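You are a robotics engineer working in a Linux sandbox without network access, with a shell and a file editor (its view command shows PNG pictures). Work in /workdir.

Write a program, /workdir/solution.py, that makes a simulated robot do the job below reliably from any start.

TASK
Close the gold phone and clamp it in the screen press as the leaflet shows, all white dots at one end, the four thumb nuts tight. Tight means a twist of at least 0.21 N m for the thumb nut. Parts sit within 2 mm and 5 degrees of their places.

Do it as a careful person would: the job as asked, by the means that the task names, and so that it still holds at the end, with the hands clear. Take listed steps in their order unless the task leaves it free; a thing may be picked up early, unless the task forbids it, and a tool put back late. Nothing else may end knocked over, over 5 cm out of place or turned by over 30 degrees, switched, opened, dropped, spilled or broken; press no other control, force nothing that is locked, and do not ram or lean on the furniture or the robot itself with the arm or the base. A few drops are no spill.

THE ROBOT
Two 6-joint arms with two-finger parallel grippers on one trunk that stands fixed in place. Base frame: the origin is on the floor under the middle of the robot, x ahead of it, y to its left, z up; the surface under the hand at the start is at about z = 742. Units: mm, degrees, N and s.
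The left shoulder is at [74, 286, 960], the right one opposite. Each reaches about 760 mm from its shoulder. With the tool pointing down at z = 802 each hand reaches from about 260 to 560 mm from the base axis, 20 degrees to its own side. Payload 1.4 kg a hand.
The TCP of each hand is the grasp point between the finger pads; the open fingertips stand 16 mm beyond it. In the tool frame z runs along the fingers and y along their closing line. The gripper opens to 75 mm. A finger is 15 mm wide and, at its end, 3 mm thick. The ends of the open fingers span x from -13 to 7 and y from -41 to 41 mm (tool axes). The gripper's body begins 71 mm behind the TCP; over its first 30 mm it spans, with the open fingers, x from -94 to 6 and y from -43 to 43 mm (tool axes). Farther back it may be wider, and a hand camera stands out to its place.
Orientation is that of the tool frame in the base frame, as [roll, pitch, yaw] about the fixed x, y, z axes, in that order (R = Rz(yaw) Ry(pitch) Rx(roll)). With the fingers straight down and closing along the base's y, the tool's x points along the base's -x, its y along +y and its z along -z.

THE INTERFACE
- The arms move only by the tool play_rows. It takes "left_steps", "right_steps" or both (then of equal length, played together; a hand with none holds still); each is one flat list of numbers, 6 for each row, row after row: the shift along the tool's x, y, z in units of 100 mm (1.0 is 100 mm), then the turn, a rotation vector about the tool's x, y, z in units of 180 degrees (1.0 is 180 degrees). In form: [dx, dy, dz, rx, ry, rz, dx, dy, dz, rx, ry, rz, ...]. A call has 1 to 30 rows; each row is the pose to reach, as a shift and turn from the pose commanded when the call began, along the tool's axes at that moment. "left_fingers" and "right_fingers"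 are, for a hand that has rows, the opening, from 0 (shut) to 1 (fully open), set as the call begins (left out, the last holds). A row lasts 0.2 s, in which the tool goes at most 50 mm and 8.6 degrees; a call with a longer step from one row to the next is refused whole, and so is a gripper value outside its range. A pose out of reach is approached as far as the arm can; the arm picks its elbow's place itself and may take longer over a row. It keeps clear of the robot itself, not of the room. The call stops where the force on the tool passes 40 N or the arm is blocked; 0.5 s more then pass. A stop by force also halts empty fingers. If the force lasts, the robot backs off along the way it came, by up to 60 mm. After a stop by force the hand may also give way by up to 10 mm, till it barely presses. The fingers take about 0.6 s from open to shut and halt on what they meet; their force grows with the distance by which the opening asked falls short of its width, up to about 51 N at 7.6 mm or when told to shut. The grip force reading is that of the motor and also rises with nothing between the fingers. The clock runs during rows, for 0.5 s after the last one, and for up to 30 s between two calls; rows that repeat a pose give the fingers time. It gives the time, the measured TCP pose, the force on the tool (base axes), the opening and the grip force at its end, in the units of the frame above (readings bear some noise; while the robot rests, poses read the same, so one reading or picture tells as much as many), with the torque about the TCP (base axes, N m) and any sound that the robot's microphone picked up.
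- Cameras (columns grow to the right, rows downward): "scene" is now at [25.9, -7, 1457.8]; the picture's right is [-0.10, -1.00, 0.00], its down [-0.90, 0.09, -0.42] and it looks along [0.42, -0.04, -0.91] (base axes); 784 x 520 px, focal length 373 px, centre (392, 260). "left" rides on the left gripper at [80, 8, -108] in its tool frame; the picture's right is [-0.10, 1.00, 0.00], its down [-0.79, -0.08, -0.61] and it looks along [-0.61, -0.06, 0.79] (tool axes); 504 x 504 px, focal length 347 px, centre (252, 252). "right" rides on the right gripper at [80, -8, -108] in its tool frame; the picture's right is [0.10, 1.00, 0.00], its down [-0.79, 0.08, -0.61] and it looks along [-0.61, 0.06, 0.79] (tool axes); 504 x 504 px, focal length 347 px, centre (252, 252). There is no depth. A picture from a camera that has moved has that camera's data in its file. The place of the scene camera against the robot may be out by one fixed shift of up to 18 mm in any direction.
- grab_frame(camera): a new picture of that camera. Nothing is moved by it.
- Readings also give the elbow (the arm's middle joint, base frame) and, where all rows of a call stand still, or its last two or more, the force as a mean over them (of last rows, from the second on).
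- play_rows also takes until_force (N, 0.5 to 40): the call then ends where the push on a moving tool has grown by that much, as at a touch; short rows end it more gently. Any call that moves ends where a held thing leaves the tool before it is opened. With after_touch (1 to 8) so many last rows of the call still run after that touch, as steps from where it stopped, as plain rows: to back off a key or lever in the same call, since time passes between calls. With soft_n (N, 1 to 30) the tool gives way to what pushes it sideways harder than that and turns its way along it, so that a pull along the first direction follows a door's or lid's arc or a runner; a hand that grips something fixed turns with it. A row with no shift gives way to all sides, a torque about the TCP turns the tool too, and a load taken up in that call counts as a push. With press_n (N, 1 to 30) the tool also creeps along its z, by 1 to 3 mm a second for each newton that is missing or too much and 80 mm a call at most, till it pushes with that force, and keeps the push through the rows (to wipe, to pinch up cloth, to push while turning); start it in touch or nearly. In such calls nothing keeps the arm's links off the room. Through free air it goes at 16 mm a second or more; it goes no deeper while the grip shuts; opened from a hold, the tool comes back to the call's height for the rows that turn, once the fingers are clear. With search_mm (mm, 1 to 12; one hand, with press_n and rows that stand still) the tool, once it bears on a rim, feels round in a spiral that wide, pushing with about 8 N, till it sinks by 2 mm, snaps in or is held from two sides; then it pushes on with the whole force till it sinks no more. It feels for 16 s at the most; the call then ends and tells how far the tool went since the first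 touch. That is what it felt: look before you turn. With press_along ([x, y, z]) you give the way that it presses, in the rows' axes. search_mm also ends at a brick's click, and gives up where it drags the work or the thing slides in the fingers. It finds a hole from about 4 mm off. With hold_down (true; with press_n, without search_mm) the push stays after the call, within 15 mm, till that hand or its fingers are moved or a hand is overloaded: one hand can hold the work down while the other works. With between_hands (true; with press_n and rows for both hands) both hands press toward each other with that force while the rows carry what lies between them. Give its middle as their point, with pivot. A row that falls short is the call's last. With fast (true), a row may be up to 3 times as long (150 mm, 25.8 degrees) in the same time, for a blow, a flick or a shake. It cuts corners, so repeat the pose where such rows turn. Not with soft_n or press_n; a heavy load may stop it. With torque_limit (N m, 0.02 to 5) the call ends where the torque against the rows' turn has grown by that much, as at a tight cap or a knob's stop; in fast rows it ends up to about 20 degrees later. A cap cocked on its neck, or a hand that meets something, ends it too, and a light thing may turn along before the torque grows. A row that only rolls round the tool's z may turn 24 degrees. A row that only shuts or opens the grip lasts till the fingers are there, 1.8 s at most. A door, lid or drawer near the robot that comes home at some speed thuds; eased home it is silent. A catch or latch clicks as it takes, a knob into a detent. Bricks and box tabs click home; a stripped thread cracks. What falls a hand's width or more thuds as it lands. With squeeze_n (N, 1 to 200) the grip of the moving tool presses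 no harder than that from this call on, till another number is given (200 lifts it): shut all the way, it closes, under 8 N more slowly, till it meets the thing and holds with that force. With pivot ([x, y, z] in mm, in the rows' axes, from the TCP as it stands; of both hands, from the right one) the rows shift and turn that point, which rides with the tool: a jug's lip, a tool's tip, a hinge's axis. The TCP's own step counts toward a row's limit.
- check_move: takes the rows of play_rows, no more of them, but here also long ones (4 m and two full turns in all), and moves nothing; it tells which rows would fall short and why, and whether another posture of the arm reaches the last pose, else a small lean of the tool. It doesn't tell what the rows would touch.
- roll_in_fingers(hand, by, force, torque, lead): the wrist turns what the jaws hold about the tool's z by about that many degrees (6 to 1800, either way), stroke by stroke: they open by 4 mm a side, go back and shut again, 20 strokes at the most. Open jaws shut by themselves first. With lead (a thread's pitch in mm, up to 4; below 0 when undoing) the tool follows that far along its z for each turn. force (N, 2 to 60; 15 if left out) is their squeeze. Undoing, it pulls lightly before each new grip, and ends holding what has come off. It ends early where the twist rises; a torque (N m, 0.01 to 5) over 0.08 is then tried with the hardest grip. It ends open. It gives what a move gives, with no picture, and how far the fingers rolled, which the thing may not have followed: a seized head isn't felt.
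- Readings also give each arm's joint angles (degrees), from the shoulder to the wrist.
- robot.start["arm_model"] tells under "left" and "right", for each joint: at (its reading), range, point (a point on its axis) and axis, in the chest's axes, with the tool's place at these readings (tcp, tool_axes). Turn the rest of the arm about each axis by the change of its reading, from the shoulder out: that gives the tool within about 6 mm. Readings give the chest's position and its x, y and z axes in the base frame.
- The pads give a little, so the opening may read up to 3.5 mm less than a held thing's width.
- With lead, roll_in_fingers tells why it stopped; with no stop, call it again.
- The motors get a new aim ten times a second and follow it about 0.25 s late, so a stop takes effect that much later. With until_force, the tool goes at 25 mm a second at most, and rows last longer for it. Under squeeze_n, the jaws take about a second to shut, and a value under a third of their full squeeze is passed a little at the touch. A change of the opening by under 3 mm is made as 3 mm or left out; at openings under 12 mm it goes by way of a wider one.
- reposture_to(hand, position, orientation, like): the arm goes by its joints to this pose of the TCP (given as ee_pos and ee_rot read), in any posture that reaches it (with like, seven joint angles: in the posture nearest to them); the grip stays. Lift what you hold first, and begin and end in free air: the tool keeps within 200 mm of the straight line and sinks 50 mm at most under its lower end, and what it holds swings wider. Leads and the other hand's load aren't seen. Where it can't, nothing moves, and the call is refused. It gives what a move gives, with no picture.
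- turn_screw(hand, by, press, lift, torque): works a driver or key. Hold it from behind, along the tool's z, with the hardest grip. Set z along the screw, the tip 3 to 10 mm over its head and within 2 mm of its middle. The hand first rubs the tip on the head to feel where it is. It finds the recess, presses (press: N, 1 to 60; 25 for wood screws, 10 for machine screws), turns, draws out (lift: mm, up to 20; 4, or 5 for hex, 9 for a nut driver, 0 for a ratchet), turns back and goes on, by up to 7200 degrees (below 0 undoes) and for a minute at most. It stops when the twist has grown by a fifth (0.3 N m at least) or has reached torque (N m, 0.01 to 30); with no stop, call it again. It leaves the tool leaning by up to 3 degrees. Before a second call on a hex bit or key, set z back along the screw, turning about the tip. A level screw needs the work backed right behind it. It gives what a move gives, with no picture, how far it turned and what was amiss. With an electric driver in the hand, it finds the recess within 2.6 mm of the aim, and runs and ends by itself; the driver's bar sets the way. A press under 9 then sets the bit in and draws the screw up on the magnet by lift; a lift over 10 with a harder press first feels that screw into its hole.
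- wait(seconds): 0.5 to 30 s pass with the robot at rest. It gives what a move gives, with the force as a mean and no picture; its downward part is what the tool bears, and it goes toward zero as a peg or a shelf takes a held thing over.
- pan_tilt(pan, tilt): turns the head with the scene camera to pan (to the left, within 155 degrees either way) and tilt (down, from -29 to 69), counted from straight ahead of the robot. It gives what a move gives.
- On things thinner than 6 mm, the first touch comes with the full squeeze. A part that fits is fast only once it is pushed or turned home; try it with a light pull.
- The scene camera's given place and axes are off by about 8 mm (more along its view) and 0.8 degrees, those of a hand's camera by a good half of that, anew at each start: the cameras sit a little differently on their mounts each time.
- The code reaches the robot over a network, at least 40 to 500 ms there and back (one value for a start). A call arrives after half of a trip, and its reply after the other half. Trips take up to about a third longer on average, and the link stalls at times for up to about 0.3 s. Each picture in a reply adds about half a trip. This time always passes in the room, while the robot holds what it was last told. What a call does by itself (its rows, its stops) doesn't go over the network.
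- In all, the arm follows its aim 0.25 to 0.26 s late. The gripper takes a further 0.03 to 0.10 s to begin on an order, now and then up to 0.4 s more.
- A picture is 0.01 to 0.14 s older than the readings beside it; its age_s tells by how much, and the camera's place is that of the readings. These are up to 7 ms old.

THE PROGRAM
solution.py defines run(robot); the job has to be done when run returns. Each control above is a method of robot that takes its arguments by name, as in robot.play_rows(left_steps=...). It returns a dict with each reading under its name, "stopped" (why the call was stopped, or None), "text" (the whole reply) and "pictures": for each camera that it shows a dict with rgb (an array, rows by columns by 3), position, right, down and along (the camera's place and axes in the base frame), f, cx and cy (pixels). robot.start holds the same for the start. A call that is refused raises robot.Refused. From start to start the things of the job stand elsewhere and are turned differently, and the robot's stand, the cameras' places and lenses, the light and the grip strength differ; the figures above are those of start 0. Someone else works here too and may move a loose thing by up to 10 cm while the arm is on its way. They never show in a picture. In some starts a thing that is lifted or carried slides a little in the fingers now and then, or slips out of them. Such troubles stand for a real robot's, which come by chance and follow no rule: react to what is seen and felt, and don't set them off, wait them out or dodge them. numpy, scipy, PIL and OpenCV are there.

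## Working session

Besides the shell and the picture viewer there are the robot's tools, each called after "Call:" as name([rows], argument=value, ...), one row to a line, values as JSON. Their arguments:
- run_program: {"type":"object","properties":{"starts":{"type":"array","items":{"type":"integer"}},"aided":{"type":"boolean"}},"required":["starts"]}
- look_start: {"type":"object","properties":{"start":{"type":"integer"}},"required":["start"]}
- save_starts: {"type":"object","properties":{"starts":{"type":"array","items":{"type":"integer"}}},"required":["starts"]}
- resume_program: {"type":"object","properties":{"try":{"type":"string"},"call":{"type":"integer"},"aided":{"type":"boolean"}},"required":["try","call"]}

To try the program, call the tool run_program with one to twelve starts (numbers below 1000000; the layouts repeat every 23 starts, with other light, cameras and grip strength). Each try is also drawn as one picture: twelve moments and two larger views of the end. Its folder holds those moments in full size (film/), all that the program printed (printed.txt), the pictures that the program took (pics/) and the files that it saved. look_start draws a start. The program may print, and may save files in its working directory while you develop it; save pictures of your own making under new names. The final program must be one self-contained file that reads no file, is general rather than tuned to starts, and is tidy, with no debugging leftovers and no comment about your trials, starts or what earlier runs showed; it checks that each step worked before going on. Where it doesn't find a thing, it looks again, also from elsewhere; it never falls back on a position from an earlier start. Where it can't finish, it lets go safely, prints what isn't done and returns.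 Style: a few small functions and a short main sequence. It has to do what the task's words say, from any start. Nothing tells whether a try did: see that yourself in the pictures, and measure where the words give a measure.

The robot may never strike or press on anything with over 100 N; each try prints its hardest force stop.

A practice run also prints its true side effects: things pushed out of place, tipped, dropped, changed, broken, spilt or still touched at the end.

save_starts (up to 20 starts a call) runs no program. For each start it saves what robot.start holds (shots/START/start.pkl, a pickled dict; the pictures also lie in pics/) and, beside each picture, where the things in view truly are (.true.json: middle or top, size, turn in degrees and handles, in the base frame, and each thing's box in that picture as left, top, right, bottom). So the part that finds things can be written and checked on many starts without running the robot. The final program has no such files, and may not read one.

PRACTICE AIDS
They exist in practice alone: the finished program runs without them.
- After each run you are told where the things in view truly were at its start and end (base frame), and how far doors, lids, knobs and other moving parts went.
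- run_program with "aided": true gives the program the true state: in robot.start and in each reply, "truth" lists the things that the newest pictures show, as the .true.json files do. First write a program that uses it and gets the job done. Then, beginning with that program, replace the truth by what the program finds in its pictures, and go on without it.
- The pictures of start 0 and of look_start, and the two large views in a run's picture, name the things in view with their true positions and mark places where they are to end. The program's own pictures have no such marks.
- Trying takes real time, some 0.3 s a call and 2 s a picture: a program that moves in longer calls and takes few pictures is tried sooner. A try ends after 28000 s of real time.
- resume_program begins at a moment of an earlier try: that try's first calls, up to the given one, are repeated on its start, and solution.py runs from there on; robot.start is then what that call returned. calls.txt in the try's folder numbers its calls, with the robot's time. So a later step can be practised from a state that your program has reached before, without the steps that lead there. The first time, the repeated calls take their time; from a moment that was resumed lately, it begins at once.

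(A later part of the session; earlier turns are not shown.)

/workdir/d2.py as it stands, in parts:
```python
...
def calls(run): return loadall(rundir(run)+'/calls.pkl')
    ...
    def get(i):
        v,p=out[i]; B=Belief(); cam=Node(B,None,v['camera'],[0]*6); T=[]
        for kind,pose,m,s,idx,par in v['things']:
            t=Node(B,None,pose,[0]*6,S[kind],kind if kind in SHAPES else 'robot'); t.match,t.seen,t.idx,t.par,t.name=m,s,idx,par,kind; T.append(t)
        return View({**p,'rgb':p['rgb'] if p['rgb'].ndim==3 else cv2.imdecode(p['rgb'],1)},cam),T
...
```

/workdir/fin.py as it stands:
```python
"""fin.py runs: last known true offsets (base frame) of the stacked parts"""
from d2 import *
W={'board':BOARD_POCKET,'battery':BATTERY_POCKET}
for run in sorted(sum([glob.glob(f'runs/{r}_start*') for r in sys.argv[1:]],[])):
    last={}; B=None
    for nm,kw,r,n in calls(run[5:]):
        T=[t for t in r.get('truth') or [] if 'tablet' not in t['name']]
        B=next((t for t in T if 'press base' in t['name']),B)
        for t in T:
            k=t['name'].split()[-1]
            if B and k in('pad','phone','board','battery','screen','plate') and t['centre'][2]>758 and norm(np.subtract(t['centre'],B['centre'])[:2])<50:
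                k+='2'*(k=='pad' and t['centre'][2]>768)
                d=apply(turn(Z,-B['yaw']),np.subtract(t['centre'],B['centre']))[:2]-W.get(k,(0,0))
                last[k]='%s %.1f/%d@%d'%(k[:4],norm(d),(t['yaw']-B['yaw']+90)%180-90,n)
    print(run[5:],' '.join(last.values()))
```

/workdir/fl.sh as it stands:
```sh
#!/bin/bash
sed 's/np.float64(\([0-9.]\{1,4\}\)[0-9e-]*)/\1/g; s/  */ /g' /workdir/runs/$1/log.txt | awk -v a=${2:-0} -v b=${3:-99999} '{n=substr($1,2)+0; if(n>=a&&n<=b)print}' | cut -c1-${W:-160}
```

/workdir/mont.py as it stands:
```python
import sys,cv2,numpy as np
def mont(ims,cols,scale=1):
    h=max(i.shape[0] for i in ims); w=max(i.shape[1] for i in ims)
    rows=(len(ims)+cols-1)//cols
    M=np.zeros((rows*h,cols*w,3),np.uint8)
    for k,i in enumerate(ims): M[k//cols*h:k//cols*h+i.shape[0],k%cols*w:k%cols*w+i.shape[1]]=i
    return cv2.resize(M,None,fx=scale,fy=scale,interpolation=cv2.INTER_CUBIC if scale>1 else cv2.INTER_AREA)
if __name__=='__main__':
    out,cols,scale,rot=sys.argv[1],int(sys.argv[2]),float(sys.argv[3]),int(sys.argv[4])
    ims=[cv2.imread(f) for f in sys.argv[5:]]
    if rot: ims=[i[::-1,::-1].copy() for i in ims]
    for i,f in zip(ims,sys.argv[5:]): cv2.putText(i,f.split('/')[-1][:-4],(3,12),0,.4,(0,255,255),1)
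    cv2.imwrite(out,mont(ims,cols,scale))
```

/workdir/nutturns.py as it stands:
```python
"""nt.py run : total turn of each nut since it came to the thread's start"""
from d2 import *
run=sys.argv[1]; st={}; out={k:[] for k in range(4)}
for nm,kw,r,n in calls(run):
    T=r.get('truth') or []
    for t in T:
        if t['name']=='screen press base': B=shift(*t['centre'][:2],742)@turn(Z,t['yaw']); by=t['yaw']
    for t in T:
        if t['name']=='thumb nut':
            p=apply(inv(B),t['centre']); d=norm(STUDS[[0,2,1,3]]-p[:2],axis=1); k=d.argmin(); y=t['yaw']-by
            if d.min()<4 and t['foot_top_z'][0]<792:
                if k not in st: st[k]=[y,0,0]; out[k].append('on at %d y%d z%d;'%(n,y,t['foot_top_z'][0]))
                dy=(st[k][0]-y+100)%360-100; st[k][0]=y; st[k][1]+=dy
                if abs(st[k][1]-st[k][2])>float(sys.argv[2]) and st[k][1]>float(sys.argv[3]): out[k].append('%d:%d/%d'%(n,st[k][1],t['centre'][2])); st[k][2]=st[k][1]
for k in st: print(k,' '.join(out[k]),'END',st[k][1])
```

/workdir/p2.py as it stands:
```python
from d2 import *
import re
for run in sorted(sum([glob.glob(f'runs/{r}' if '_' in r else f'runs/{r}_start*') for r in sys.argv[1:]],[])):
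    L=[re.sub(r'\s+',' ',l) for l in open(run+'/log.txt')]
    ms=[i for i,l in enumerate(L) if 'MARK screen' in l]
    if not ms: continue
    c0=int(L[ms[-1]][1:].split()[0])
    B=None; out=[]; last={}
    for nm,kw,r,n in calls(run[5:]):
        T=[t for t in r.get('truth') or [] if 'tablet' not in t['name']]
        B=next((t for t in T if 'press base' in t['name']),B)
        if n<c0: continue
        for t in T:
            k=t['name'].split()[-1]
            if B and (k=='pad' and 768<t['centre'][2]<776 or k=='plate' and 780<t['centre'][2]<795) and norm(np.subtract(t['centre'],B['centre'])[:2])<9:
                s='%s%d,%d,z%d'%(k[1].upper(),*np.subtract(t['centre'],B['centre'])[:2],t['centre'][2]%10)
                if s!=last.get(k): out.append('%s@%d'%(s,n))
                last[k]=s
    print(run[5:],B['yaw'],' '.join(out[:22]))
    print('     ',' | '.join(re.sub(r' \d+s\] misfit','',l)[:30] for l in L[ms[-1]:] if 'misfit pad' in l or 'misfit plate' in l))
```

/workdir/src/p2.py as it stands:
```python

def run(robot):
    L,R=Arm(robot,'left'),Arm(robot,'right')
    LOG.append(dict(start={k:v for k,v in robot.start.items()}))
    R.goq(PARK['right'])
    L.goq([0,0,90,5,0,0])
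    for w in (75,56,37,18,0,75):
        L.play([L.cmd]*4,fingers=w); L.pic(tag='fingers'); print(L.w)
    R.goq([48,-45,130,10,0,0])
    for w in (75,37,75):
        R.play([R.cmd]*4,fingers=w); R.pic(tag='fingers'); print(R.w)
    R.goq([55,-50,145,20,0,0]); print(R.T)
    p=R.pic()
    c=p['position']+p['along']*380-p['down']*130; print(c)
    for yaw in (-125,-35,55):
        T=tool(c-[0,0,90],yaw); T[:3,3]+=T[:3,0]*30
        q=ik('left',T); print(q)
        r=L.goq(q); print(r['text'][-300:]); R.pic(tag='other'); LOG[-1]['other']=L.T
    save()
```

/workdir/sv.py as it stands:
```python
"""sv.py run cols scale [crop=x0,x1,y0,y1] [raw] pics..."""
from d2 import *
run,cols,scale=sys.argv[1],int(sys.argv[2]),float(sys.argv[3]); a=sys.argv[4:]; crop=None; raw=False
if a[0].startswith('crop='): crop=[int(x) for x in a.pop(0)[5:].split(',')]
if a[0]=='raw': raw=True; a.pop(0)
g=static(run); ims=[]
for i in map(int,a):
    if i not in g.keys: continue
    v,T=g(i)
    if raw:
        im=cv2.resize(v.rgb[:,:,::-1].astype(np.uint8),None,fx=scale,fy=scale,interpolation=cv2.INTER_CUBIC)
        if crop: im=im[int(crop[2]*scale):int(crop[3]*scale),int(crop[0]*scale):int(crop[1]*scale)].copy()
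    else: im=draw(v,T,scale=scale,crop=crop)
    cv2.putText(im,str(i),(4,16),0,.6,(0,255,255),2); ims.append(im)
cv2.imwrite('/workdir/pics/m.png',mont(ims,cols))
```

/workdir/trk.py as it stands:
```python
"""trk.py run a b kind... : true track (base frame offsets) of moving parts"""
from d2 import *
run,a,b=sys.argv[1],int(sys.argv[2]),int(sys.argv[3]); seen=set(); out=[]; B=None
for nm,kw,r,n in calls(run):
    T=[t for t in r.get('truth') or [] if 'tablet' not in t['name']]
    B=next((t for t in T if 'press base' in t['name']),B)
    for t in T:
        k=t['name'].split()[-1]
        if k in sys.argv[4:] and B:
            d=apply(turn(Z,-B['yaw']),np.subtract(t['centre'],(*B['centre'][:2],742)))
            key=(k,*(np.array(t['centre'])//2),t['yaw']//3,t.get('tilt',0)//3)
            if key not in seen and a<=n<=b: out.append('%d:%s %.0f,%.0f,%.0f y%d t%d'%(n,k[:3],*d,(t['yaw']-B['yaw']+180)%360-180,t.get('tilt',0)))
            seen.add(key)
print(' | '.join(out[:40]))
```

```bash
cd /workdir && python3 trk.py 038_start63 640 1000 pad plate screen; echo; W=175 ./fl.sh 038_start63 630 700 | grep -v "route\| pic"| head -70;  python3 p2.py 038_start57 038_start58 038_start56 | grep -v "^  "
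```

```text
655:pad -9,2,33 y1 t0

[630 1072s] steer [ 0.66 0.84 -1.38 -0.11 -0.24 -0.07]
[631 1076s] stroke 225.00 677.30 25.30 -0.01 [ 0.52 -1.38 -1.98 -0.19 -0.27 -0.32] true yaw -18 z 796 [788.0, 803.0] plate [492.0, 228.0] -43 [777.0, 805.0]
[632 1079s] steer [ 1.75 1.95 1.74 -0.01 -0.22 0.03]
[633 1080s] steer [-1.23 1.14 0.58 0.1 0.39 -0.1 ]
[634 1084s] stroke 225.00 902.85 25.50 -0.00 [-0.6 0.21 -0.03 0. -0.03 -0.45] true yaw 116 z 795 [787.0, 802.0] plate [492.0, 228.0] -43 [777.0, 805.0]
[635 1088s] steer [ 1.13 2.56 2.06 -0.17 -0.44 -0.1 ]
[636 1089s] steer [ 0.45 1.55 -0.84 -0.08 -0.33 -0.18]
[637 1093s] stroke 225.00 1128.70 25.50 -0.00 [ 1.38 0.39 -0.43 -0.2 -0.13 -0.14] true yaw -109 z 794 [786.0, 802.0] plate [492.0, 228.0] -43 [777.0, 805.0]
[638 1096s] steer [ 0.44 2.45 2.77 0. -0.32 0.12]
[639 1097s] steer [ 0.07 0.54 -3.14 0.07 -0.01 -0.24]
[640 1098s] steer [ 0.15 2.15 -1.46 -0.05 0.07 0.06]
[641 1102s] stroke 225.00 1354.32 25.30 -0.02 [ 1.58 0.22 -0.12 -0.24 -0.34 -0.39] true yaw 26 z 793 [786.0, 801.0] plate [492.0, 228.0] -43 [777.0, 805.0]
[642 1105s] steer [ 0.35 2.33 2.81 0.21 -0.4 0.21]
[643 1106s] steer [ 2.15 1.16 -0.18 -0.03 -0.63 -0.31]
[644 1111s] stroke 225.00 1580.08 25.50 -0.04 [ 1.28 -1.62 -0.9 -0.39 -0.23 -0.24] true yaw 161 z 792 [785.0, 800.0] plate [492.0, 228.0] -43 [777.0, 805.0]
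[645 1114s] steer [0.44 2.85 1.97 0.04 0.08 0.27]
[646 1115s] steer [ 4.03 0.26 1.53 -0.43 -0.79 -0.04]
[647 1116s] steer [ 1.55 0.25 0.99 -0.2 -0.25 -0.07]
[648 1120s] stroke 225.00 1805.61 25.50 -0.04 [ 1.78 -1.9 -0.37 -0.59 -0.32 -0.47] true yaw -63 z 792 [784.0, 799.0] plate [492.0, 228.0] -43 [777.0, 805.0]
[649 1123s] steer [ 0.34 2.95 2.41 0.17 -0.1 0.15]
[650 1124s] steer [ 1.75 0.95 0.32 0.01 -0.32 -0.08]
[651 1128s] stroke 225.00 2031.17 25.50 0.01 [ 1.82 -1.87 -0.25 -0.4 -0.72 -0.44] true yaw 72 z 791 [783.0, 798.0] plate [492.0, 228.0] -43 [777.0, 805.0]
[652 1131s] steer [ 3.03 1.25 2.87 -0.14 -0.75 0.07]
[653 1132s] steer [ 0.05 1.47 0.38 0.05 0.19 -0.32]
[654 1136s] stroke 113.83 2145.78 25.50 -0.03 [ 0.93 2.33 -0.05 0.24 -0.09 -0.22] true yaw -42 z 791 [783.0, 798.0] plate [492.0, 228.0] -43 [777.0, 805.0]
[655 1136s] behind 0.15 0.80
[656 1138s] MARK run down
[656 1138s] strokes 0.18 left 9 24.00
[659 1142s] steer [ 0.04 2.97 -2.12 0.15 -0.17 0.22]
[660 1143s] steer [-0.23 1.06 -2.12 0.16 -0.17 0.02]
[661 1145s] steer [ 0.47 0.97 -1.07 -0.22 -0.24 -0.04]
[664 1149s] steer [ 1.33 1.3 3.19 -0.04 -0.43 -0.24]
[665 1150s] steer [ 0.84 -0.11 1.55 -0.25 -0.25 0.08]
[666 1151s] steer [ 0.24 0.8 0.82 -0.26 -0.05 0.07]
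[668 1153s] twist 0.35 178.72 24.80 1.68 true yaw 20 z 791 [783.0, 798.0] plate [492.0, 228.0] -42 [777.0, 805.0]
[668 1153s] tightened 1.00 0.35 24.80 0.06 low 1.68
[669 1155s] MARK tight
[669 1155s] strokes 0.14 left 9 8.00
[672 1160s] steer [ 0.82 2.01 -0.21 -0.03 -0.19 0.07]
[673 1161s] steer [-1.66 1.21 0.44 0.09 0.36 0. ]
[674 1162s] steer [ 1.33 0.81 0.36 -0.33 -0.27 0.03]
[676 1164s] twist 0.00 -152.10 25.20 -0.04 true yaw -172 z 791 [783.0, 798.0] plate [492.0, 228.0] -42 [777.0, 805.0]
[677 1165s] twist 0.04 -153.90 25.20 0.04 true yaw -174 z 791 [783.0, 798.0] plate [492.0, 228.0] -42 [777.0, 805.0]
[678 1166s] twist 0.02 -156.11 25.20 0.14 true yaw -176 z 791 [783.0, 798.0] plate [492.0, 228.0] -42 [777.0, 805.0]
[679 1167s] twist 0.04 -158.11 25.20 0.14 true yaw -178 z 791 [783.0, 798.0] plate [492.0, 228.0] -42 [777.0, 805.0]
[680 1168s] twist 0.04 -160.21 25.20 0.14 true yaw 180 z 791 [783.0, 798.0] plate [492.0, 228.0] -42 [777.0, 805.0]
[681 1168s] twist 0.14 -162.33 25.20 0.39 true yaw 178 z 790 [783.0, 798.0] plate [492.0, 228.0] -42 [777.0, 805.0]
[682 1169s] twist 0.03 -163.63 25.20 0.30 true yaw 176 z 790 [783.0, 798.0] plate [492.0, 228.0] -42 [777.0, 805.0]
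[683 1170s] twist 0.06 -165.83 25.20 0.29 true yaw 174 z 790 [783.0, 798.0] plate [492.0, 228.0] -42 [777.0, 805.0]
[684 1171s] twist 0.07 -168.04 25.20 0.26 true yaw 172 z 790 [783.0, 798.0] plate [492.0, 228.0] -42 [777.0, 805.0]
[685 1172s] twist 0.14 -170.05 25.20 0.32 true yaw 170 z 790 [783.0, 798.0] plate [492.0, 228.0] -42 [777.0, 805.0]
[686 1172s] twist 0.09 -171.65 25.20 0.23 true yaw 168 z 790 [783.0, 798.0] plate [492.0, 228.0] -42 [777.0, 805.0]
[687 1173s] twist 0.10 -173.86 25.10 0.22 true yaw 166 z 790 [783.0, 798.0] plate [492.0, 228.0] -42 [777.0, 805.0]
[688 1174s] twist 0.10 -175.37 25.10 0.29 true yaw 165 z 790 [783.0, 798.0] plate [492.0, 228.0] -42 [777.0, 805.0]
[689 1175s] twist 0.07 -177.38 25.10 0.29 true yaw 162 z 790 [783.0, 798.0] plate [492.0, 228.0] -42 [777.0, 805.0]
[690 1176s] twist 0.15 -179.18 25.10 0.17 true yaw 161 z 790 [783.0, 798.0] plate [492.0, 228.0] -42 [777.0, 805.0]
[691 1176s] twist 0.09 178.91 25.10 0.32 true yaw 159 z 790 [783.0, 798.0] plate [492.0, 228.0] -42 [777.0, 805.0]
[692 1177s] twist 0.12 177.10 25.10 0.32 true yaw 157 z 790 [783.0, 798.0] plate [492.0, 228.0] -42 [777.0, 805.0]
[693 1178s] twist 0.21 175.49 25.10 0.41 true yaw 155 z 790 [783.0, 798.0] plate [492.0, 228.0] -42 [777.0, 805.0]
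[694 1179s] twist 0.28 174.19 25.10 0.30 true yaw 154 z 790 [783.0, 798.0] plate [492.0, 228.0] -42 [777.0, 805.0]
[694 1179s] tightened 30 0.28 25.10 0.06 low 0.30
[695 1181s] MARK tight
[695 1181s] strokes 0.14 left 9 8.00
[698 1186s] steer [ 1.19 1.82 -1.11 0.16 0.04 0.01]
[699 1187s] steer [ 1.57 1.32 1.07 -0.03 -0.2 0.07]
[700 1188s] steer [-1.43 0.02 -0.54 -0.51 0.31 0.06]
038_start56 59.0 A-1,-1,z5@294 A-2,2,z5@299 A-1,0,z5@311 L0,-1,z3@333 A-1,1,z5@334 L-1,0,z1@334 A-1,1,z4@336 A-1,1,z5@388 A-1,0,z5@480 A-1,1,z5@483 A-1,0,z5@484 A-1,1,z5@498 A-1,0,z5@503 L-2,0,z1@633 A-1,0,z4@712
038_start57 -46.0 A0,0,z5@269 L0,0,z2@292 A0,0,z4@294 L0,0,z1@294 L-1,0,z1@295 A0,0,z5@357 A0,-1,z5@361 A-1,-1,z5@363 A-1,-1,z4@666 A-1,-2,z4@797 L-1,-1,z1@797
038_start58 -50.0 A-1,-1,z5@313 L0,0,z2@334 A-1,-1,z4@336 L0,0,z1@336 A-2,-1,z4@337 L-1,1,z1@337 A-1,-1,z4@415 L0,0,z1@415 A-1,-1,z5@501 A-1,-1,z4@502 A-1,-1,z5@507 A-1,-1,z4@508 A-1,-1,z5@510 A-1,-1,z4@511 A-1,-1,z5@513 L1,0,z1@536 L1,-1,z1@541 A-2,-1,z5@755 L0,-1,z1@755 L-1,0,z1@765 L0,0,z1@777 L-1,0,z1@780
```

```bash
cd /workdir && cat > t39.py <<'E'
from d2 import *
run,a,b=sys.argv[1],int(sys.argv[2]),int(sys.argv[3]); last=None; out=[]
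for nm,kw,r,n in calls(run):
    T=[t for t in r.get('truth') or [] if 'tablet' not in t['name']]
    s=[(t['name'].split()[-1][:3],*map(int,t['centre']),int(t['yaw'])) for t in T if t['name'].split()[-1] in sys.argv[4:] and t['centre'][2]>768]
    s=[x for x in s if x not in (last or [])]
    if s and a<=n<=b: out.append('%d:%s'%(n,' '.join(','.join(map(str,x)) for x in s)))
    last=[x for x in last or [] if x[0] not in [y[0] for y in s]]+s
print(' | '.join(out[:60]))
E
python3 t39.py 038_start63 355 1000 pad base plate screen; grep "tightened\|TROUBLE" runs/038_start63/log.txt | sed 's/  */ /g' | cut -c1-60; python3 nutturns.py 038_start63 100000 0 | tail -8; tail -25 runs/038_start63/printed.txt | cut -c1-200
```

```text
356:pad,493,228,777,-43 | 359:pad,493,228,775,-43 | 375:pla,396,381,784,-130 | 376:pla,490,230,841,-43 | 378:pla,492,230,815,-42 | 380:pla,492,229,811,-42 | 381:pla,494,228,811,-42 | 382:pla,492,228,810,-43 | 383:pla,493,227,810,-43 | 384:pla,492,228,809,-43 | 386:pla,492,228,810,-42 | 388:pla,493,228,809,-42 | 389:pla,493,228,806,-42 | 390:pla,492,228,791,-42 | 392:pad,493,228,774,-43 scr,493,228,770,-42 | 451:scr,493,228,770,-43 pla,492,228,791,-43 | 452:pad,493,228,775,-43 scr,493,228,771,-43 | 545:pad,492,228,775,-43 | 654:pad,493,228,775,-43 scr,493,228,770,-43 | 655:pad,488,236,775,-42 scr,493,229,771,-42 pla,492,229,791,-43 | 664:pla,492,228,791,-43 | 667:pla,492,228,791,-42 | 715:scr,493,229,771,-43 pla,492,228,791,-43 | 732:scr,493,229,770,-43 | 747:scr,493,229,770,-42 | 870:scr,493,229,770,-43 | 871:scr,493,229,770,-42 | 926:scr,493,229,770,-43
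[228 369s] TROUBLE the screen has to be taken another way
[668 1153s] tightened 1.00 0.35 24.80 0.06 low 1.68
[694 1179s] tightened 30 0.28 25.10 0.06 low 0.30
[706 1194s] tightened 1.00 0.34 25.90 0.06 low -0.50
[735 1225s] tightened 30 0.11 25.50 0.06 low -0.59
[752 1244s] tightened 2.99 0.34 24.90 0.06 low -0.15
[776 1268s] tightened 20.18 0.37 25.10 0.06 low 0.37
[787 1282s] tightened 1.00 0.35 25.90 0.06 low 0.53
[815 1310s] tightened 19.41 0.35 24.90 0.06 low 0.21
[823 1320s] tightened 1.00 0.46 25.60 0.06 low 1.33
[845 1344s] tightened 14.75 0.40 25.80 0.06 low 0.28
[860 1362s] tightened 2.52 0.39 24.90 0.06 low 0.11
[871 1375s] tightened 4.90 0.34 25.90 0.06 low -1.30
[887 1394s] tightened 3.01 0.34 24.90 0.06 low 1.04
[909 1420s] tightened 6.32 0.35 24.80 0.06 low 0.73
[917 1431s] tightened 1.00 0.39 25.10 0.06 low 0.54
[928 1444s] tightened 3.89 0.34 25.30 0.06 low 0.93
[929 1445s] TROUBLE the left arm: out of reach
[945 1463s] tightened 3.06 0.40 25.10 0.06 low -0.50
[957 1478s] tightened 2.75 0.37 24.90 0.06 low 0.61
[973 1495s] tightened 5.50 0.34 24.90 0.06 low 0.53
[980 1505s] tightened 1.00 0.39 25.20 0.06 low 0.09
[989 1516s] tightened 3.69 0.40 24.90 0.06 low -1.73
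0 on at 418 y26 z791; END 2122.0
1 on at 489 y209 z790; END 2218.0
2 on at 545 y112 z790; END 2127.0
3 on at 607 y-16 z790; END 2220.0
```

```bash
cd /workdir && for r in 61 57 58; do python3 t39.py 038_start$r 345 1300 pad base | cut -c1-700; grep "MARK run down" runs/038_start$r/log.txt | cut -d' ' -f1 | tr '\n' ' '; echo; done; W=130 ./fl.sh 038_start61 585 625 | grep -v "route\| pic\|steer"| head -30; for r in 56 57 58 61 62 64 66 71; do python3 nutturns.py 038_start$r 100000 0 | tail -4 | sed 's/.*END//' | tr '\n' ' '; echo; done
```

```text
348:pad,497,195,774,-51 | 396:bas,498,195,770,-51 | 416:pad,497,195,775,-51 | 528:bas,497,195,770,-51 | 592:pad,497,194,775,-51 | 619:pad,497,193,775,-51 | 722:pad,497,193,774,-51
[428 [493 [563 [632 
357:pad,494,177,775,-46 | 361:pad,494,176,775,-46 | 363:pad,493,176,775,-46 | 666:pad,493,176,774,-46 | 797:bas,494,178,770,-46
[373 [427 [485 [591 
415:pad,507,121,774,-50 | 501:pad,507,121,775,-50 | 502:pad,507,121,774,-50 | 507:pad,507,121,775,-50 | 508:pad,507,121,774,-50 | 510:pad,507,121,775,-50 | 511:pad,507,121,774,-50 | 513:pad,507,121,775,-50 | 755:pad,506,121,775,-50 | 788:pad,507,121,775,-50 | 794:pad,506,121,775,-50 | 842:pad,506,121,774,-50
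[562 [626 [716 [800 
[595 987s] second look [0.85, 0.57] [0.86, 0.58]
[595 987s] misfit nut [ 0.02 -0.07 0.21 -0.06 0.43 0.12] 0.85
[598 992s] misfit nut [ 0.32 -0.33 0.51 -0. -0.07 0.16] 0.92
[598 992s] MARK nut
[598 992s] strokes 0.05 left 31 8.00
[603 1009s] stroke 225.00 225.66 27.30 0.01 [ 0.45 -1.73 -0.89 -0.59 -0.14 -0.34] true yaw 1 z 797 [790.0, 805.0] plate [497.0, 19
[607 1018s] stroke 225.00 451.29 27.30 -0.00 [-0.62 -3.26 -1.72 -0.58 0.14 -0.37] true yaw 136 z 796 [789.0, 804.0] plate [497.0, 
[610 1027s] stroke 225.00 676.98 27.50 -0.00 [ 0.52 -1.95 0.25 -0.73 -0.27 -0.31] true yaw -89 z 796 [788.0, 803.0] plate [497.0, 
[614 1037s] stroke 225.00 902.55 27.30 -0.01 [-0.35 -2.42 -1.31 -0.8 -0.06 -0.43] true yaw 47 z 795 [787.0, 802.0] plate [497.0, 1
[616 1044s] stroke 225.00 1128.14 27.30 0.02 [ 0.26 -2.72 -1.39 -0.8 -0.2 -0.42] true yaw -178 z 794 [787.0, 802.0] plate [497.0, 
[618 1052s] stroke 225.00 1353.63 27.30 0.01 [-0.24 -2.83 -0.03 -0.87 -0.28 -0.5 ] true yaw -43 z 793 [786.0, 801.0] plate [497.0,
[621 1061s] stroke 225.00 1579.26 27.30 -0.00 [-0.42 -1.77 -1.29 -0.51 0.07 -0.37] true yaw 92 z 792 [785.0, 800.0] plate [497.0, 
[624 1070s] stroke 225.00 1804.66 27.50 -0.03 [ 0.1 -4.86 -1.02 -0.72 -0.42 -0.6 ] true yaw -135 z 792 [784.0, 799.0] plate [498.0
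 2185.0  2178.0  2184.0  2177.0 
 2178.0  2178.0  2182.0  2178.0 
 2181.0  2175.0  2187.0  2174.0 
 2183.0  2177.0  2190.0  2168.0 
 2190.0  2178.0  2177.0  2178.0 
 2182.0  2177.0  2195.0  2170.0 
 2188.0  2180.0  2184.0  2175.0 
 2176.0  2180.0  2178.0  2179.0 
```

```bash
cd /workdir && python3 fin.py 029 031 032 2>&1 | grep plat | awk '{print $1,$3}' | tr '\n' ' '; echo; cat > t40.py <<'E'
from d2 import *
run,a,b=sys.argv[1],int(sys.argv[2]),int(sys.argv[3])
for nm,kw,r,n in calls(run):
    if a<=n<=b:
        print(n,nm,r.get('time_s'),r.get('left_wrist_force'),r.get('left_gripper_width'),[l for l in r.get('text','').splitlines() if 'sound' in l or 'heard' in l])
        print('    ',[(t['name'].split()[-1][:3],*map(int,t['centre']),int(t['yaw']),t['tilt'],*map(int,t['foot_top_z'])) for t in r.get('truth') or [] if t['centre'][2]>757 and t['name'].split()[-1] in ('pad','screen','plate','phone','base')])
E
python3 t40.py 038_start63 652 657
```

```text
029_start0 1.0/0@565 029_start12 0.0/0@1124 029_start18 1.0/0@840 029_start19 0.0/0@861 029_start21 0.0/-1@1034 029_start22 2.2/0@880 029_start3 1.0/-1@983 029_start5 0.0/0@952 029_start6 1.0/0@368 029_start8 0.0/-1@748 031_start25 1.0/-1@336 031_start27 0.0/0@1175 031_start28 1.0/0@914 031_start29 1.0/0@510 031_start30 1.0/0@441 031_start34 1.0/0@418 031_start36 1.0/1@1256 031_start43 0.0/0@1161 032_start44 1.0/-1@1020 032_start45 1.0/0@908 032_start46 0.0/-1@976 032_start48 0.0/0@737 032_start49 1.0/1@1084 032_start50 1.4/0@1172 032_start51 1.0/0@689 032_start53 0.0/-1@896 032_start54 1.0/0@881 032_start55 1.4/0@1291 
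652 play_rows 1131.3 [-2.8, 0.5, -0.9] 41.5 []
     [('bas', 493, 228, 770, -43, 0, 742, 797), ('pad', 492, 228, 775, -43, 0, 772, 777), ('pho', 493, 228, 766, -43, 0, 763, 770), ('scr', 493, 228, 771, -43, 0, 769, 772), ('pad', 493, 228, 760, -43, 0, 758, 763), ('pla', 492, 228, 791, -43, 0, 777, 805)]
653 play_rows 1132.5 [5.5, -1.7, -0.2] 41.5 []
     [('bas', 493, 228, 770, -43, 0, 742, 797), ('pad', 492, 228, 775, -43, 0, 772, 777), ('pho', 493, 228, 766, -43, 0, 763, 770), ('scr', 493, 228, 771, -43, 0, 769, 772), ('pad', 493, 228, 760, -43, 0, 758, 763), ('pla', 492, 228, 791, -43, 0, 777, 805)]
654 play_rows 1135.5 [-0.2, 0.2, 0.6] 25.5 []
     [('bas', 493, 228, 770, -43, 0, 742, 797), ('pad', 493, 228, 775, -43, 0, 772, 777), ('pho', 493, 228, 766, -43, 0, 763, 770), ('scr', 493, 228, 770, -43, 0, 769, 772), ('pad', 493, 228, 760, -43, 0, 758, 763), ('pla', 492, 228, 791, -43, 0, 777, 805)]
655 grab_frame None None None []
     [('bas', 493, 228, 770, -43, 0, 742, 797), ('pad', 488, 236, 775, -42, 0, 772, 777), ('pho', 493, 228, 766, -43, 0, 763, 770), ('scr', 493, 229, 771, -42, 0, 769, 772), ('pad', 493, 228, 760, -43, 0, 758, 763), ('pla', 492, 229, 791, -43, 0, 777, 805)]
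656 play_rows 1137.7 [0.4, -0.2, -1.2] 42.4 []
     [('bas', 493, 228, 770, -43, 0, 742, 797), ('pad', 488, 236, 775, -42, 0, 772, 777), ('pho', 493, 228, 766, -43, 0, 763, 770), ('scr', 493, 229, 771, -42, 0, 769, 772), ('pad', 493, 228, 760, -43, 0, 758, 763), ('pla', 492, 229, 791, -43, 0, 777, 805)]
657 play_rows 1140.0 [3.9, -0.3, 0.5] 42.4 []
     [('bas', 493, 228, 770, -43, 0, 742, 797), ('pad', 488, 236, 775, -42, 0, 772, 777), ('pho', 493, 228, 766, -43, 0, 763, 770), ('scr', 493, 229, 771, -42, 0, 769, 772), ('pad', 493, 228, 760, -43, 0, 758, 763), ('pla', 492, 229, 791, -43, 0, 777, 805)]
```

```bash
cd /workdir && cat ed.py; W=170 ./fl.sh 038_start59 176 195 | grep -v "route" | head -30; python3 - <<'E'
import json,glob
from d2 import *
for nm,kw,r,n in calls('038_start59'):
    if n==9 or (n>9 and nm=='grab_frame' and kw.get('camera')=='scene'):
        print(n,[(t['name'].split()[-1][:4],*map(int,t['centre']),int(t['yaw'])) for t in r.get('truth') or [] if 'tablet' not in t['name']]); break
E
ls runs/038_start59/pics | sed -n '1p;50,58p'
```

```text
def sub(f,a,b):
    import glob
    f=glob.glob('/workdir/s/'+f+'_*')[0] if len(f)==1 else f
    s=open(f).read(); assert s.count(a)==1,(f,a,s.count(a)); open(f,'w').write(s.replace(a,b))
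def func(f,name,text):
    """replace a def (any indent) by text"""
    import glob,re
    f=glob.glob('/workdir/s/'+f+'_*')[0] if len(f)==1 else f
    L=open(f).read().split('\n'); I=[i for i,l in enumerate(L) if re.match(r'\s*(def|class) '+name+r'[(:]',l)]; assert len(I)==1,(name,I)
    i=I[0]; ind=len(L[i])-len(L[i].lstrip()); j=i+1
    while j<len(L) and (not L[j].strip() or len(L[j])-len(L[j].lstrip())>ind): j+=1
    while not L[j-1].strip(): j-=1
    if not text:
        while j<len(L)-1 and not L[j].strip(): j+=1
    open(f,'w').write('\n'.join(L[:i]+(text.strip('\n').split('\n') if text else [])+L[j:]))
[176 284s] pic 47 mat:0.77/7 robot:0.91/39 robot:0.96/36 base:0.97/114 scree:0.95/39 phone:0.99/193 batte:0.96/143 nut:1.00/75 board:0.95/167
[177 287s] steer [ 0.2 0.81 -0.45 0.04 0.08 0.31]
[178 287s] pic 48 robot:0.82/35 robot:0.80/31 base:0.97/114 phone:0.93/228 batte:0.98/143 nut:1.00/35 board:0.94/179
[178 287s] steer [-0.01 1.12 -2.74 0.06 0.13 0.38]
[179 289s] steer [ 0.39 1.03 -1.45 0.05 0.03 0.38]
[180 290s] steer [ 0.09 0.34 0.74 0.03 -0.07 0.28]
[180 290s] steer [ 0.09 0.33 -2.26 0.03 -0.07 0.28]
[181 291s] steer [ 0.49 0.14 -0.87 0.01 -0.16 0.28]
[181 291s] steer [ 0.49 0.13 -2.17 0.01 -0.16 0.28]
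[182 292s] steer [-0.2 0.13 -0.67 0.03 -0.06 0.28]
[183 292s] pic 49 robot:0.78/35 robot:0.74/28 base:0.94/116 phone:0.87/240 batte:0.96/144 nut:0.98/27 board:0.94/165
[183 292s] misfit battery [ 0.32 0.04 -0.07 0.03 0.06 -0.18] 0.96
[186 296s] pic 50 robot:0.78/35 robot:0.79/44 base:0.94/137 phone:0.91/278 batte:1.00/164 nut:1.00/54 board:0.95/165
[186 296s] misfit battery [ 0.47 -0.02 -0.06 -0.07 -0.24 -0.09] 1.00
[186 296s] MARK battery
[186 296s] plan screen right via off -60 az 180 lean 48 1.86 0.03 4.97 [ 25. 76. 31. 35. -17. -13.] [ 45. 37. 116. -11. -12. -11.]
[188 303s] vantage 0.93 40.00 36.00 100.00 0.00
[190 307s] swinging [-0.62 1.74 1.24 -0.28 0.07 -0.3 ]
[192 308s] pic 52 mat:0.97/11 robot:0.82/55 robot:0.75/54 base:0.81/100 pad:0.65/8 scree:0.81/86 phone:0.82/35 batte:0.97/19 nut:0.96/78
[194 311s] pic 53 mat:1.00/8 robot:0.77/55 robot:0.77/54 base:0.35/25 scree:0.94/66 nut:0.28/46
[194 311s] pic 53 mat:1.00/8 robot:0.77/55 robot:0.77/54 base:0.73/25 scree:0.90/73 nut:0.93/48
[194 311s] second look [0.93, 0.35] [0.90, 0.73]
[195 314s] steer [ 4.74 1.52 -2.96 -0.08 -0.43 0.15]
9 [('base', 469, 211, 770, -13), ('pad', 203, 186, 744, -44), ('phon', 596, 106, 745, 49), ('boar', 387, 96, 744, 94), ('batt', 298, 188, 744, 137), ('scre', 647, 46, 751, 45), ('pad', 325, 85, 744, -66), ('plat', 325, 339, 756, 47), ('nut', 532, 18, 749, 9), ('nut', 439, 56, 749, -54), ('nut', 521, -163, 747, 107), ('nut', 240, 247, 749, 143)]
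000_left.json
102_left.png
105_left.json
105_left.png
109_left.json
109_left.png
113_left.json
113_left.png
115_left.json
115_left.png
```

```bash
cd /workdir && python3 sv.py 038_start59 3 0.9 52 53 54 56 58 59 2>&1 | tail -3; grep "plan screen\|pick miss\|grip screen\|TROUBLE\|push " runs/038_start59/log.txt | sed 's/  */ /g' | awk '{n=substr($1,2)+0; if(n>226)print}' | cut -c1-110 | head -24
```

```text
[227 368s] plan screen right via off -60 az 180 lean 48 2.31 0.03 5.41 [ 26. 71. 38. 31. -14. -12.] [ 45. 35. 
[245 397s] pick miss [ -2.55 -1.9 -20.71 -1.18 2.24 -0.02]
[246 402s] grip screen 57.70 0.00
[246 402s] TROUBLE the screen was not gripped
[249 406s] plan screen right via off -60 az 180 lean 48 2.58 0.03 5.69 [ 24. 72. 35. 38. -15. -15.] [ 45. 36. 
[267 432s] pick miss [ 1.2 0.54 -18.41 -1.43 1.41 -0.01]
[268 437s] grip screen 57.70 0.00
[268 437s] TROUBLE the screen was not gripped
[271 441s] plan screen right via off -60 az 180 lean 48 2.85 0.03 5.96 [ 24. 74. 32. 38. -16. -15.] [ 44. 37. 
[289 467s] pick miss [ -2.39 -1.68 -24.82 -1.77 1.83 -0.36]
[290 472s] grip screen 57.70 0.00
[290 472s] TROUBLE the screen was not gripped
[293 476s] plan screen right via off -60 az 180 lean 48 3.09 0.03 6.20 [ 24. 75. 30. 39. -16. -15.] [ 44. 37. 
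[311 501s] pick miss [ -1.41 -0.04 -19.67 -1.01 2.12 0.14]
[312 506s] grip screen 57.70 0.00
[312 506s] TROUBLE the screen was not gripped
[315 510s] plan screen right via off -60 az 180 lean 48 3.26 0.03 6.37 [ 24. 74. 31. 39. -16. -15.] [ 44. 37. 
[333 536s] pick miss [ -0.56 0.05 -21.18 -1.27 1.38 0.14]
[334 541s] grip screen 57.70 0.00
[334 541s] TROUBLE the screen was not gripped
[337 545s] plan screen right via off -60 az 180 lean 48 3.70 0.03 6.81 [ 24. 78. 24. 42. -16. -15.] [ 44. 37. 
[355 571s] pick miss [ -2.93 -1.38 -27. -1.06 2.16 -0.14]
[356 576s] grip screen 57.70 0.10
[356 576s] TROUBLE the screen was not gripped
```

View /workdir/pics/m.png

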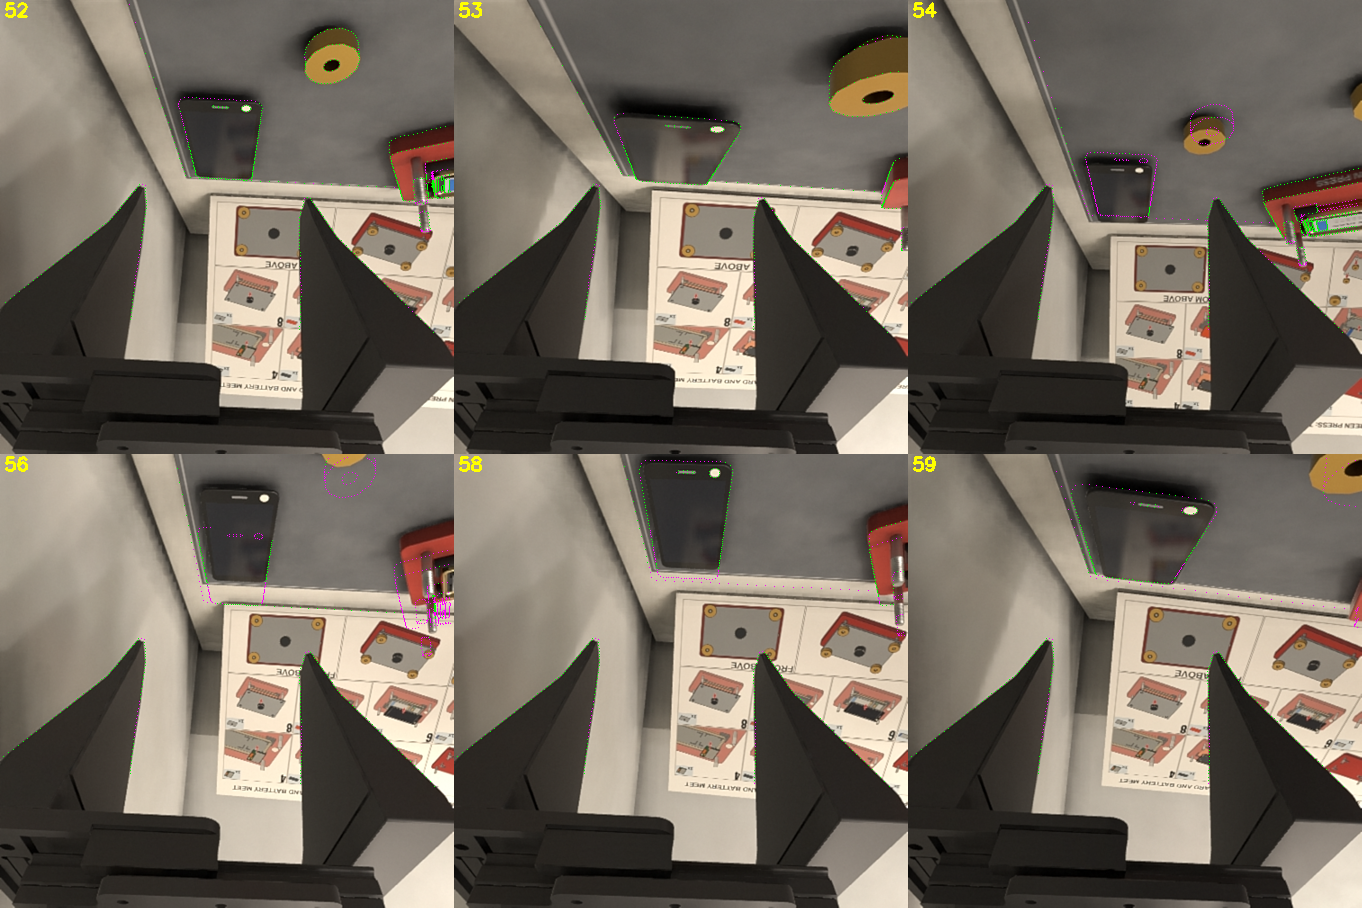

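```bash
cd /workdir && cat > t41.py <<'E'
from d2 import *
run,side,a,b=sys.argv[1],sys.argv[2],int(sys.argv[3]),int(sys.argv[4]); st=int(sys.argv[5]) if len(sys.argv)>5 else 1
for nm,kw,r,n in calls(run):
    if a<=n<=b and nm!='grab_frame' and n%st==0:
        f=lambda k:' '.join('%.0f'%x for x in r[side+k])
        print(n,nm[:4],'p',f('_ee_pos'),'F',f('_wrist_force'),'q',f('_joint angles'),'el',f('_elbow'),r['stopped'] and r['stopped'][:50] or '')
E
python3 t41.py 038_start59 right 188 246; ls runs/038_start59 runs/038_start59/film
```

```text
188 play p 218 -230 1020 F -0 -0 -0 q 24 -22 0 112 78 90 -0 el -10 -331 1206 
189 play p 568 -39 836 F -3 -1 1 q 25 59 0 50 42 80 -12 el 283 -195 1095 
191 wait p 568 -39 836 F 2 1 2 q 25 59 0 51 42 80 -12 el 283 -195 1095 
193 play p 619 -5 776 F 4 2 1 q 24 74 0 41 28 74 -14 el 309 -187 1035 
195 play p 628 -1 746 F 5 2 0 q 25 82 0 31 30 74 -14 el 316 -183 998 
196 play p 631 -1 738 F -2 -1 2 q 24 83 0 30 29 74 -15 el 317 -183 991 
197 play p 630 -0 737 F -4 -2 1 q 25 82 0 32 27 74 -14 el 316 -183 996 
198 play p 634 1 742 F 3 2 -2 q 24 83 0 29 29 74 -14 el 317 -183 991 
199 play p 628 -1 741 F -1 0 -1 q 24 82 0 32 29 74 -14 el 316 -183 997 
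200 play p 631 -0 741 F -6 -4 1 q 24 81 0 33 27 74 -14 el 316 -183 999 
201 play p 626 -2 733 F -7 -4 2 q 25 81 0 35 26 74 -14 el 315 -183 1001 
202 play p 623 -2 737 F -6 -4 2 q 25 80 0 36 27 74 -14 el 314 -183 1005 
203 play p 626 -4 738 F -2 0 -1 q 24 80 0 36 26 74 -14 el 315 -184 1005 
204 play p 627 -2 740 F -1 -1 -1 q 24 80 0 37 25 74 -14 el 315 -184 1007 
205 play p 632 0 746 F 2 2 -1 q 24 80 0 35 26 74 -14 el 315 -184 1005 
206 wait p 631 0 745 F 2 1 -1 q 24 80 0 35 26 74 -14 el 315 -184 1005 
207 play p 627 -1 750 F -3 -2 -1 q 24 77 0 41 23 74 -14 el 312 -185 1020 
208 play p 626 -1 770 F 2 1 -1 q 24 75 0 40 26 73 -14 el 310 -186 1028 
209 play p 626 -1 770 F 1 0 0 q 24 75 0 39 27 74 -14 el 310 -186 1027 
210 play p 547 -58 842 F -4 -1 -2 q 24 54 0 59 43 79 -14 el 273 -205 1116 
212 play p 635 2 753 F 9 4 -2 q 24 82 0 29 30 74 -14 el 316 -184 995 stopped in row 7 (right hand): the arm was blocked
213 wait p 642 5 771 F 6 3 -1 q 24 80 0 30 28 74 -14 el 315 -184 1003 
214 play p 643 5 801 F -2 -1 -1 q 24 72 0 42 20 74 -14 el 306 -188 1043 
215 play p 648 8 832 F 5 2 -1 q 24 71 0 38 25 73 -14 el 305 -189 1046 
216 play p 648 8 833 F 2 2 -0 q 24 70 0 38 25 74 -14 el 305 -189 1048 
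217 play p 566 -50 879 F -5 -2 -4 q 24 52 0 56 42 80 -12 el 267 -207 1124 
219 wait p 569 -48 884 F -3 -1 -2 q 24 52 0 55 42 80 -12 el 267 -207 1124 
221 wait p 569 -48 885 F -2 -1 -2 q 24 52 0 55 42 80 -12 el 267 -207 1124 
222 play p 570 -49 899 F -1 1 -1 q 24 50 0 56 42 80 -12 el 262 -209 1130 
223 play p 569 -48 922 F -2 -0 -2 q 24 49 0 52 46 80 -12 el 260 -210 1133 
224 play p 214 -233 1022 F 2 -0 3 q 24 -26 0 114 77 90 -0 el -28 -338 1197 
225 pan_ p 214 -233 1022 F 1 0 1 q 24 -26 0 114 77 90 -0 el -28 -338 1197 
226 wait p 214 -233 1022 F 2 -1 1 q 24 -26 0 114 77 90 -0 el -28 -338 1197 
228 play p 214 -233 1022 F 1 -0 1 q 24 -26 0 114 77 90 0 el -28 -339 1197 
229 play p 578 -31 876 F 1 0 2 q 26 55 0 52 40 81 -11 el 273 -198 1112 
231 play p 614 -11 803 F -2 -0 1 q 24 61 0 62 12 74 -14 el 289 -196 1087 
233 play p 617 -13 777 F -8 -3 1 q 24 70 0 49 23 75 -16 el 304 -190 1053 
234 play p 614 -15 776 F 2 1 -2 q 24 69 0 49 24 74 -15 el 303 -191 1054 
235 play p 615 -16 782 F 3 2 -1 q 24 68 0 50 24 74 -15 el 302 -192 1058 
236 play p 614 -16 786 F 3 2 -1 q 24 68 0 50 24 74 -15 el 301 -192 1060 
237 play p 613 -17 790 F 4 3 -2 q 24 66 0 52 24 74 -15 el 299 -193 1065 
238 play p 609 -20 785 F 3 3 0 q 24 66 0 53 23 75 -15 el 299 -193 1067 
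239 play p 612 -17 786 F 1 -0 1 q 24 66 0 53 22 74 -15 el 299 -193 1067 
240 play p 615 -15 771 F -5 -2 1 q 24 70 0 49 23 75 -15 el 304 -191 1051 
241 play p 613 -17 773 F 8 3 -2 q 24 69 0 50 23 75 -15 el 303 -191 1055 
242 play p 610 -19 773 F 7 4 -2 q 24 69 0 50 24 74 -15 el 303 -192 1056 
243 play p 610 -17 772 F 2 2 -1 q 24 69 0 51 23 74 -15 el 303 -191 1056 
244 play p 608 -20 768 F -1 -0 -1 q 24 69 0 52 23 75 -15 el 303 -192 1056 
245 play p 612 -17 770 F 2 -0 -0 q 24 68 0 53 21 75 -15 el 302 -192 1058 
246 play p 612 -16 770 F -0 1 -0 q 24 68 0 53 20 74 -15 el 302 -192 1058 
runs/038_start59:
calls.pkl
calls.txt
film
film.png
log.txt
mark_110.pkl
mark_135.pkl
mark_140.pkl
mark_186.pkl
mark_205.pkl
mark_212.pkl
mark_220.pkl
mark_246.pkl
mark_268.pkl
mark_29.pkl
mark_290.pkl
mark_312.pkl
mark_334.pkl
mark_356.pkl
mark_378.pkl
mark_400.pkl
mark_424.pkl
mark_446.pkl
mark_470.pkl
mark_492.pkl
mark_499.pkl
mark_524.pkl
mark_540.pkl
mark_555.pkl
mark_568.pkl
mark_57.pkl
mark_575.pkl
pics
printed.txt
solution.py
views.pkl

runs/038_start59/film:
00_0s.png
01_46s.png
02_86s.png
03_123s.png
04_178s.png
05_247s.png
06_344s.png
07_454s.png
08_626s.png
09_733s.png
10_860s.png
11_918s.png
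```

```bash
cd /workdir; sed -n 70,123p s/a_geometry.py
```

```text
def tilt(pose):
    return np.degrees(np.arccos(min(1.0, pose[2, 2])))


def bearing_of(side, points):
    x, y, _ = np.moveaxis(points - np.array(SHOULDER[side]), -1, 0)
    return np.degrees(np.arctan2(y, x))


def levelled(pose, height):
    return shift(*pose[:2, 3], height) @ turn(Z, heading(pose))


def combinations(*choices):
    return np.array(list(itertools.product(*choices)), float).T


# ---------------------------------------------------------------- arm kinematics

SHOULDER = {"left": (60.0, 300.0, 960.0), "right": (60.0, -300.0, 960.0)}
CRANK, UPPER_ARM, FOREARM, WRIST, TOOL = 20.0, 264.0, 252.24, 74.0, (44.0, 0.0, 166.3)
AXES = (Z, Y, Y, Y, X, Z)
JOINT_LOW = np.array([-135.0, -80.0, 20.0, -70.0, -84.0, -115.0])
JOINT_HIGH = np.array([135.0, 112.0, 155.0, 98.0, 84.0, 115.0])


def link_steps(side, joints, forearm=FOREARM):
    """The steps from frame to frame: shoulder, six joints, tool."""
    offsets = ((0, 0, 0), (CRANK, 0, 0), (0, 0, UPPER_ARM), (0, 0, forearm), (0, 0, WRIST), (0, 0, 0))
    moving = [shift(*offsets[k]) @ turn(AXES[k], joints[..., k]) for k in range(6)]
    return [shift(*SHOULDER[side]), *moving, shift(*TOOL)]


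def chained(steps):
    return list(itertools.accumulate(steps, np.matmul))


def tool_pose(side, joints):
    return chained(link_steps(side, joints))[-1]


def joints_for(side, pose, least_bend=0.0):
    """Joint angles for a tool pose; where the arm is too short, it points at it."""
    x, y, z = np.moveaxis(pose[..., :3, 3] - pose[..., :3, :3] @ TOOL - SHOULDER[side], -1, 0)
    bearing = np.arctan2(y, x)
    hand = turn(Z, -np.degrees(bearing)) @ pose
    pitch = np.arctan2(hand[..., 0, 2], hand[..., 2, 2]) % (2 * np.pi)
    out, up = np.hypot(x, y) - CRANK - WRIST * np.sin(pitch), z - WRIST * np.cos(pitch)
    bend = np.arccos(np.clip((out ** 2 + up ** 2 - UPPER_ARM ** 2 - FOREARM ** 2) / (2 * UPPER_ARM * FOREARM), -1, 1))
    bend = np.maximum(bend, np.radians(least_bend))
    rise = np.arctan2(out, up) - np.arctan2(FOREARM * np.sin(bend), UPPER_ARM + FOREARM * np.cos(bend))
    swing, roll = -np.arcsin(np.clip(hand[..., 1, 2], -1, 1)), np.arctan2(hand[..., 1, 0], hand[..., 1, 1])
    return np.degrees(np.stack([bearing, rise, bend, pitch - rise - bend, swing, roll], -1))
```

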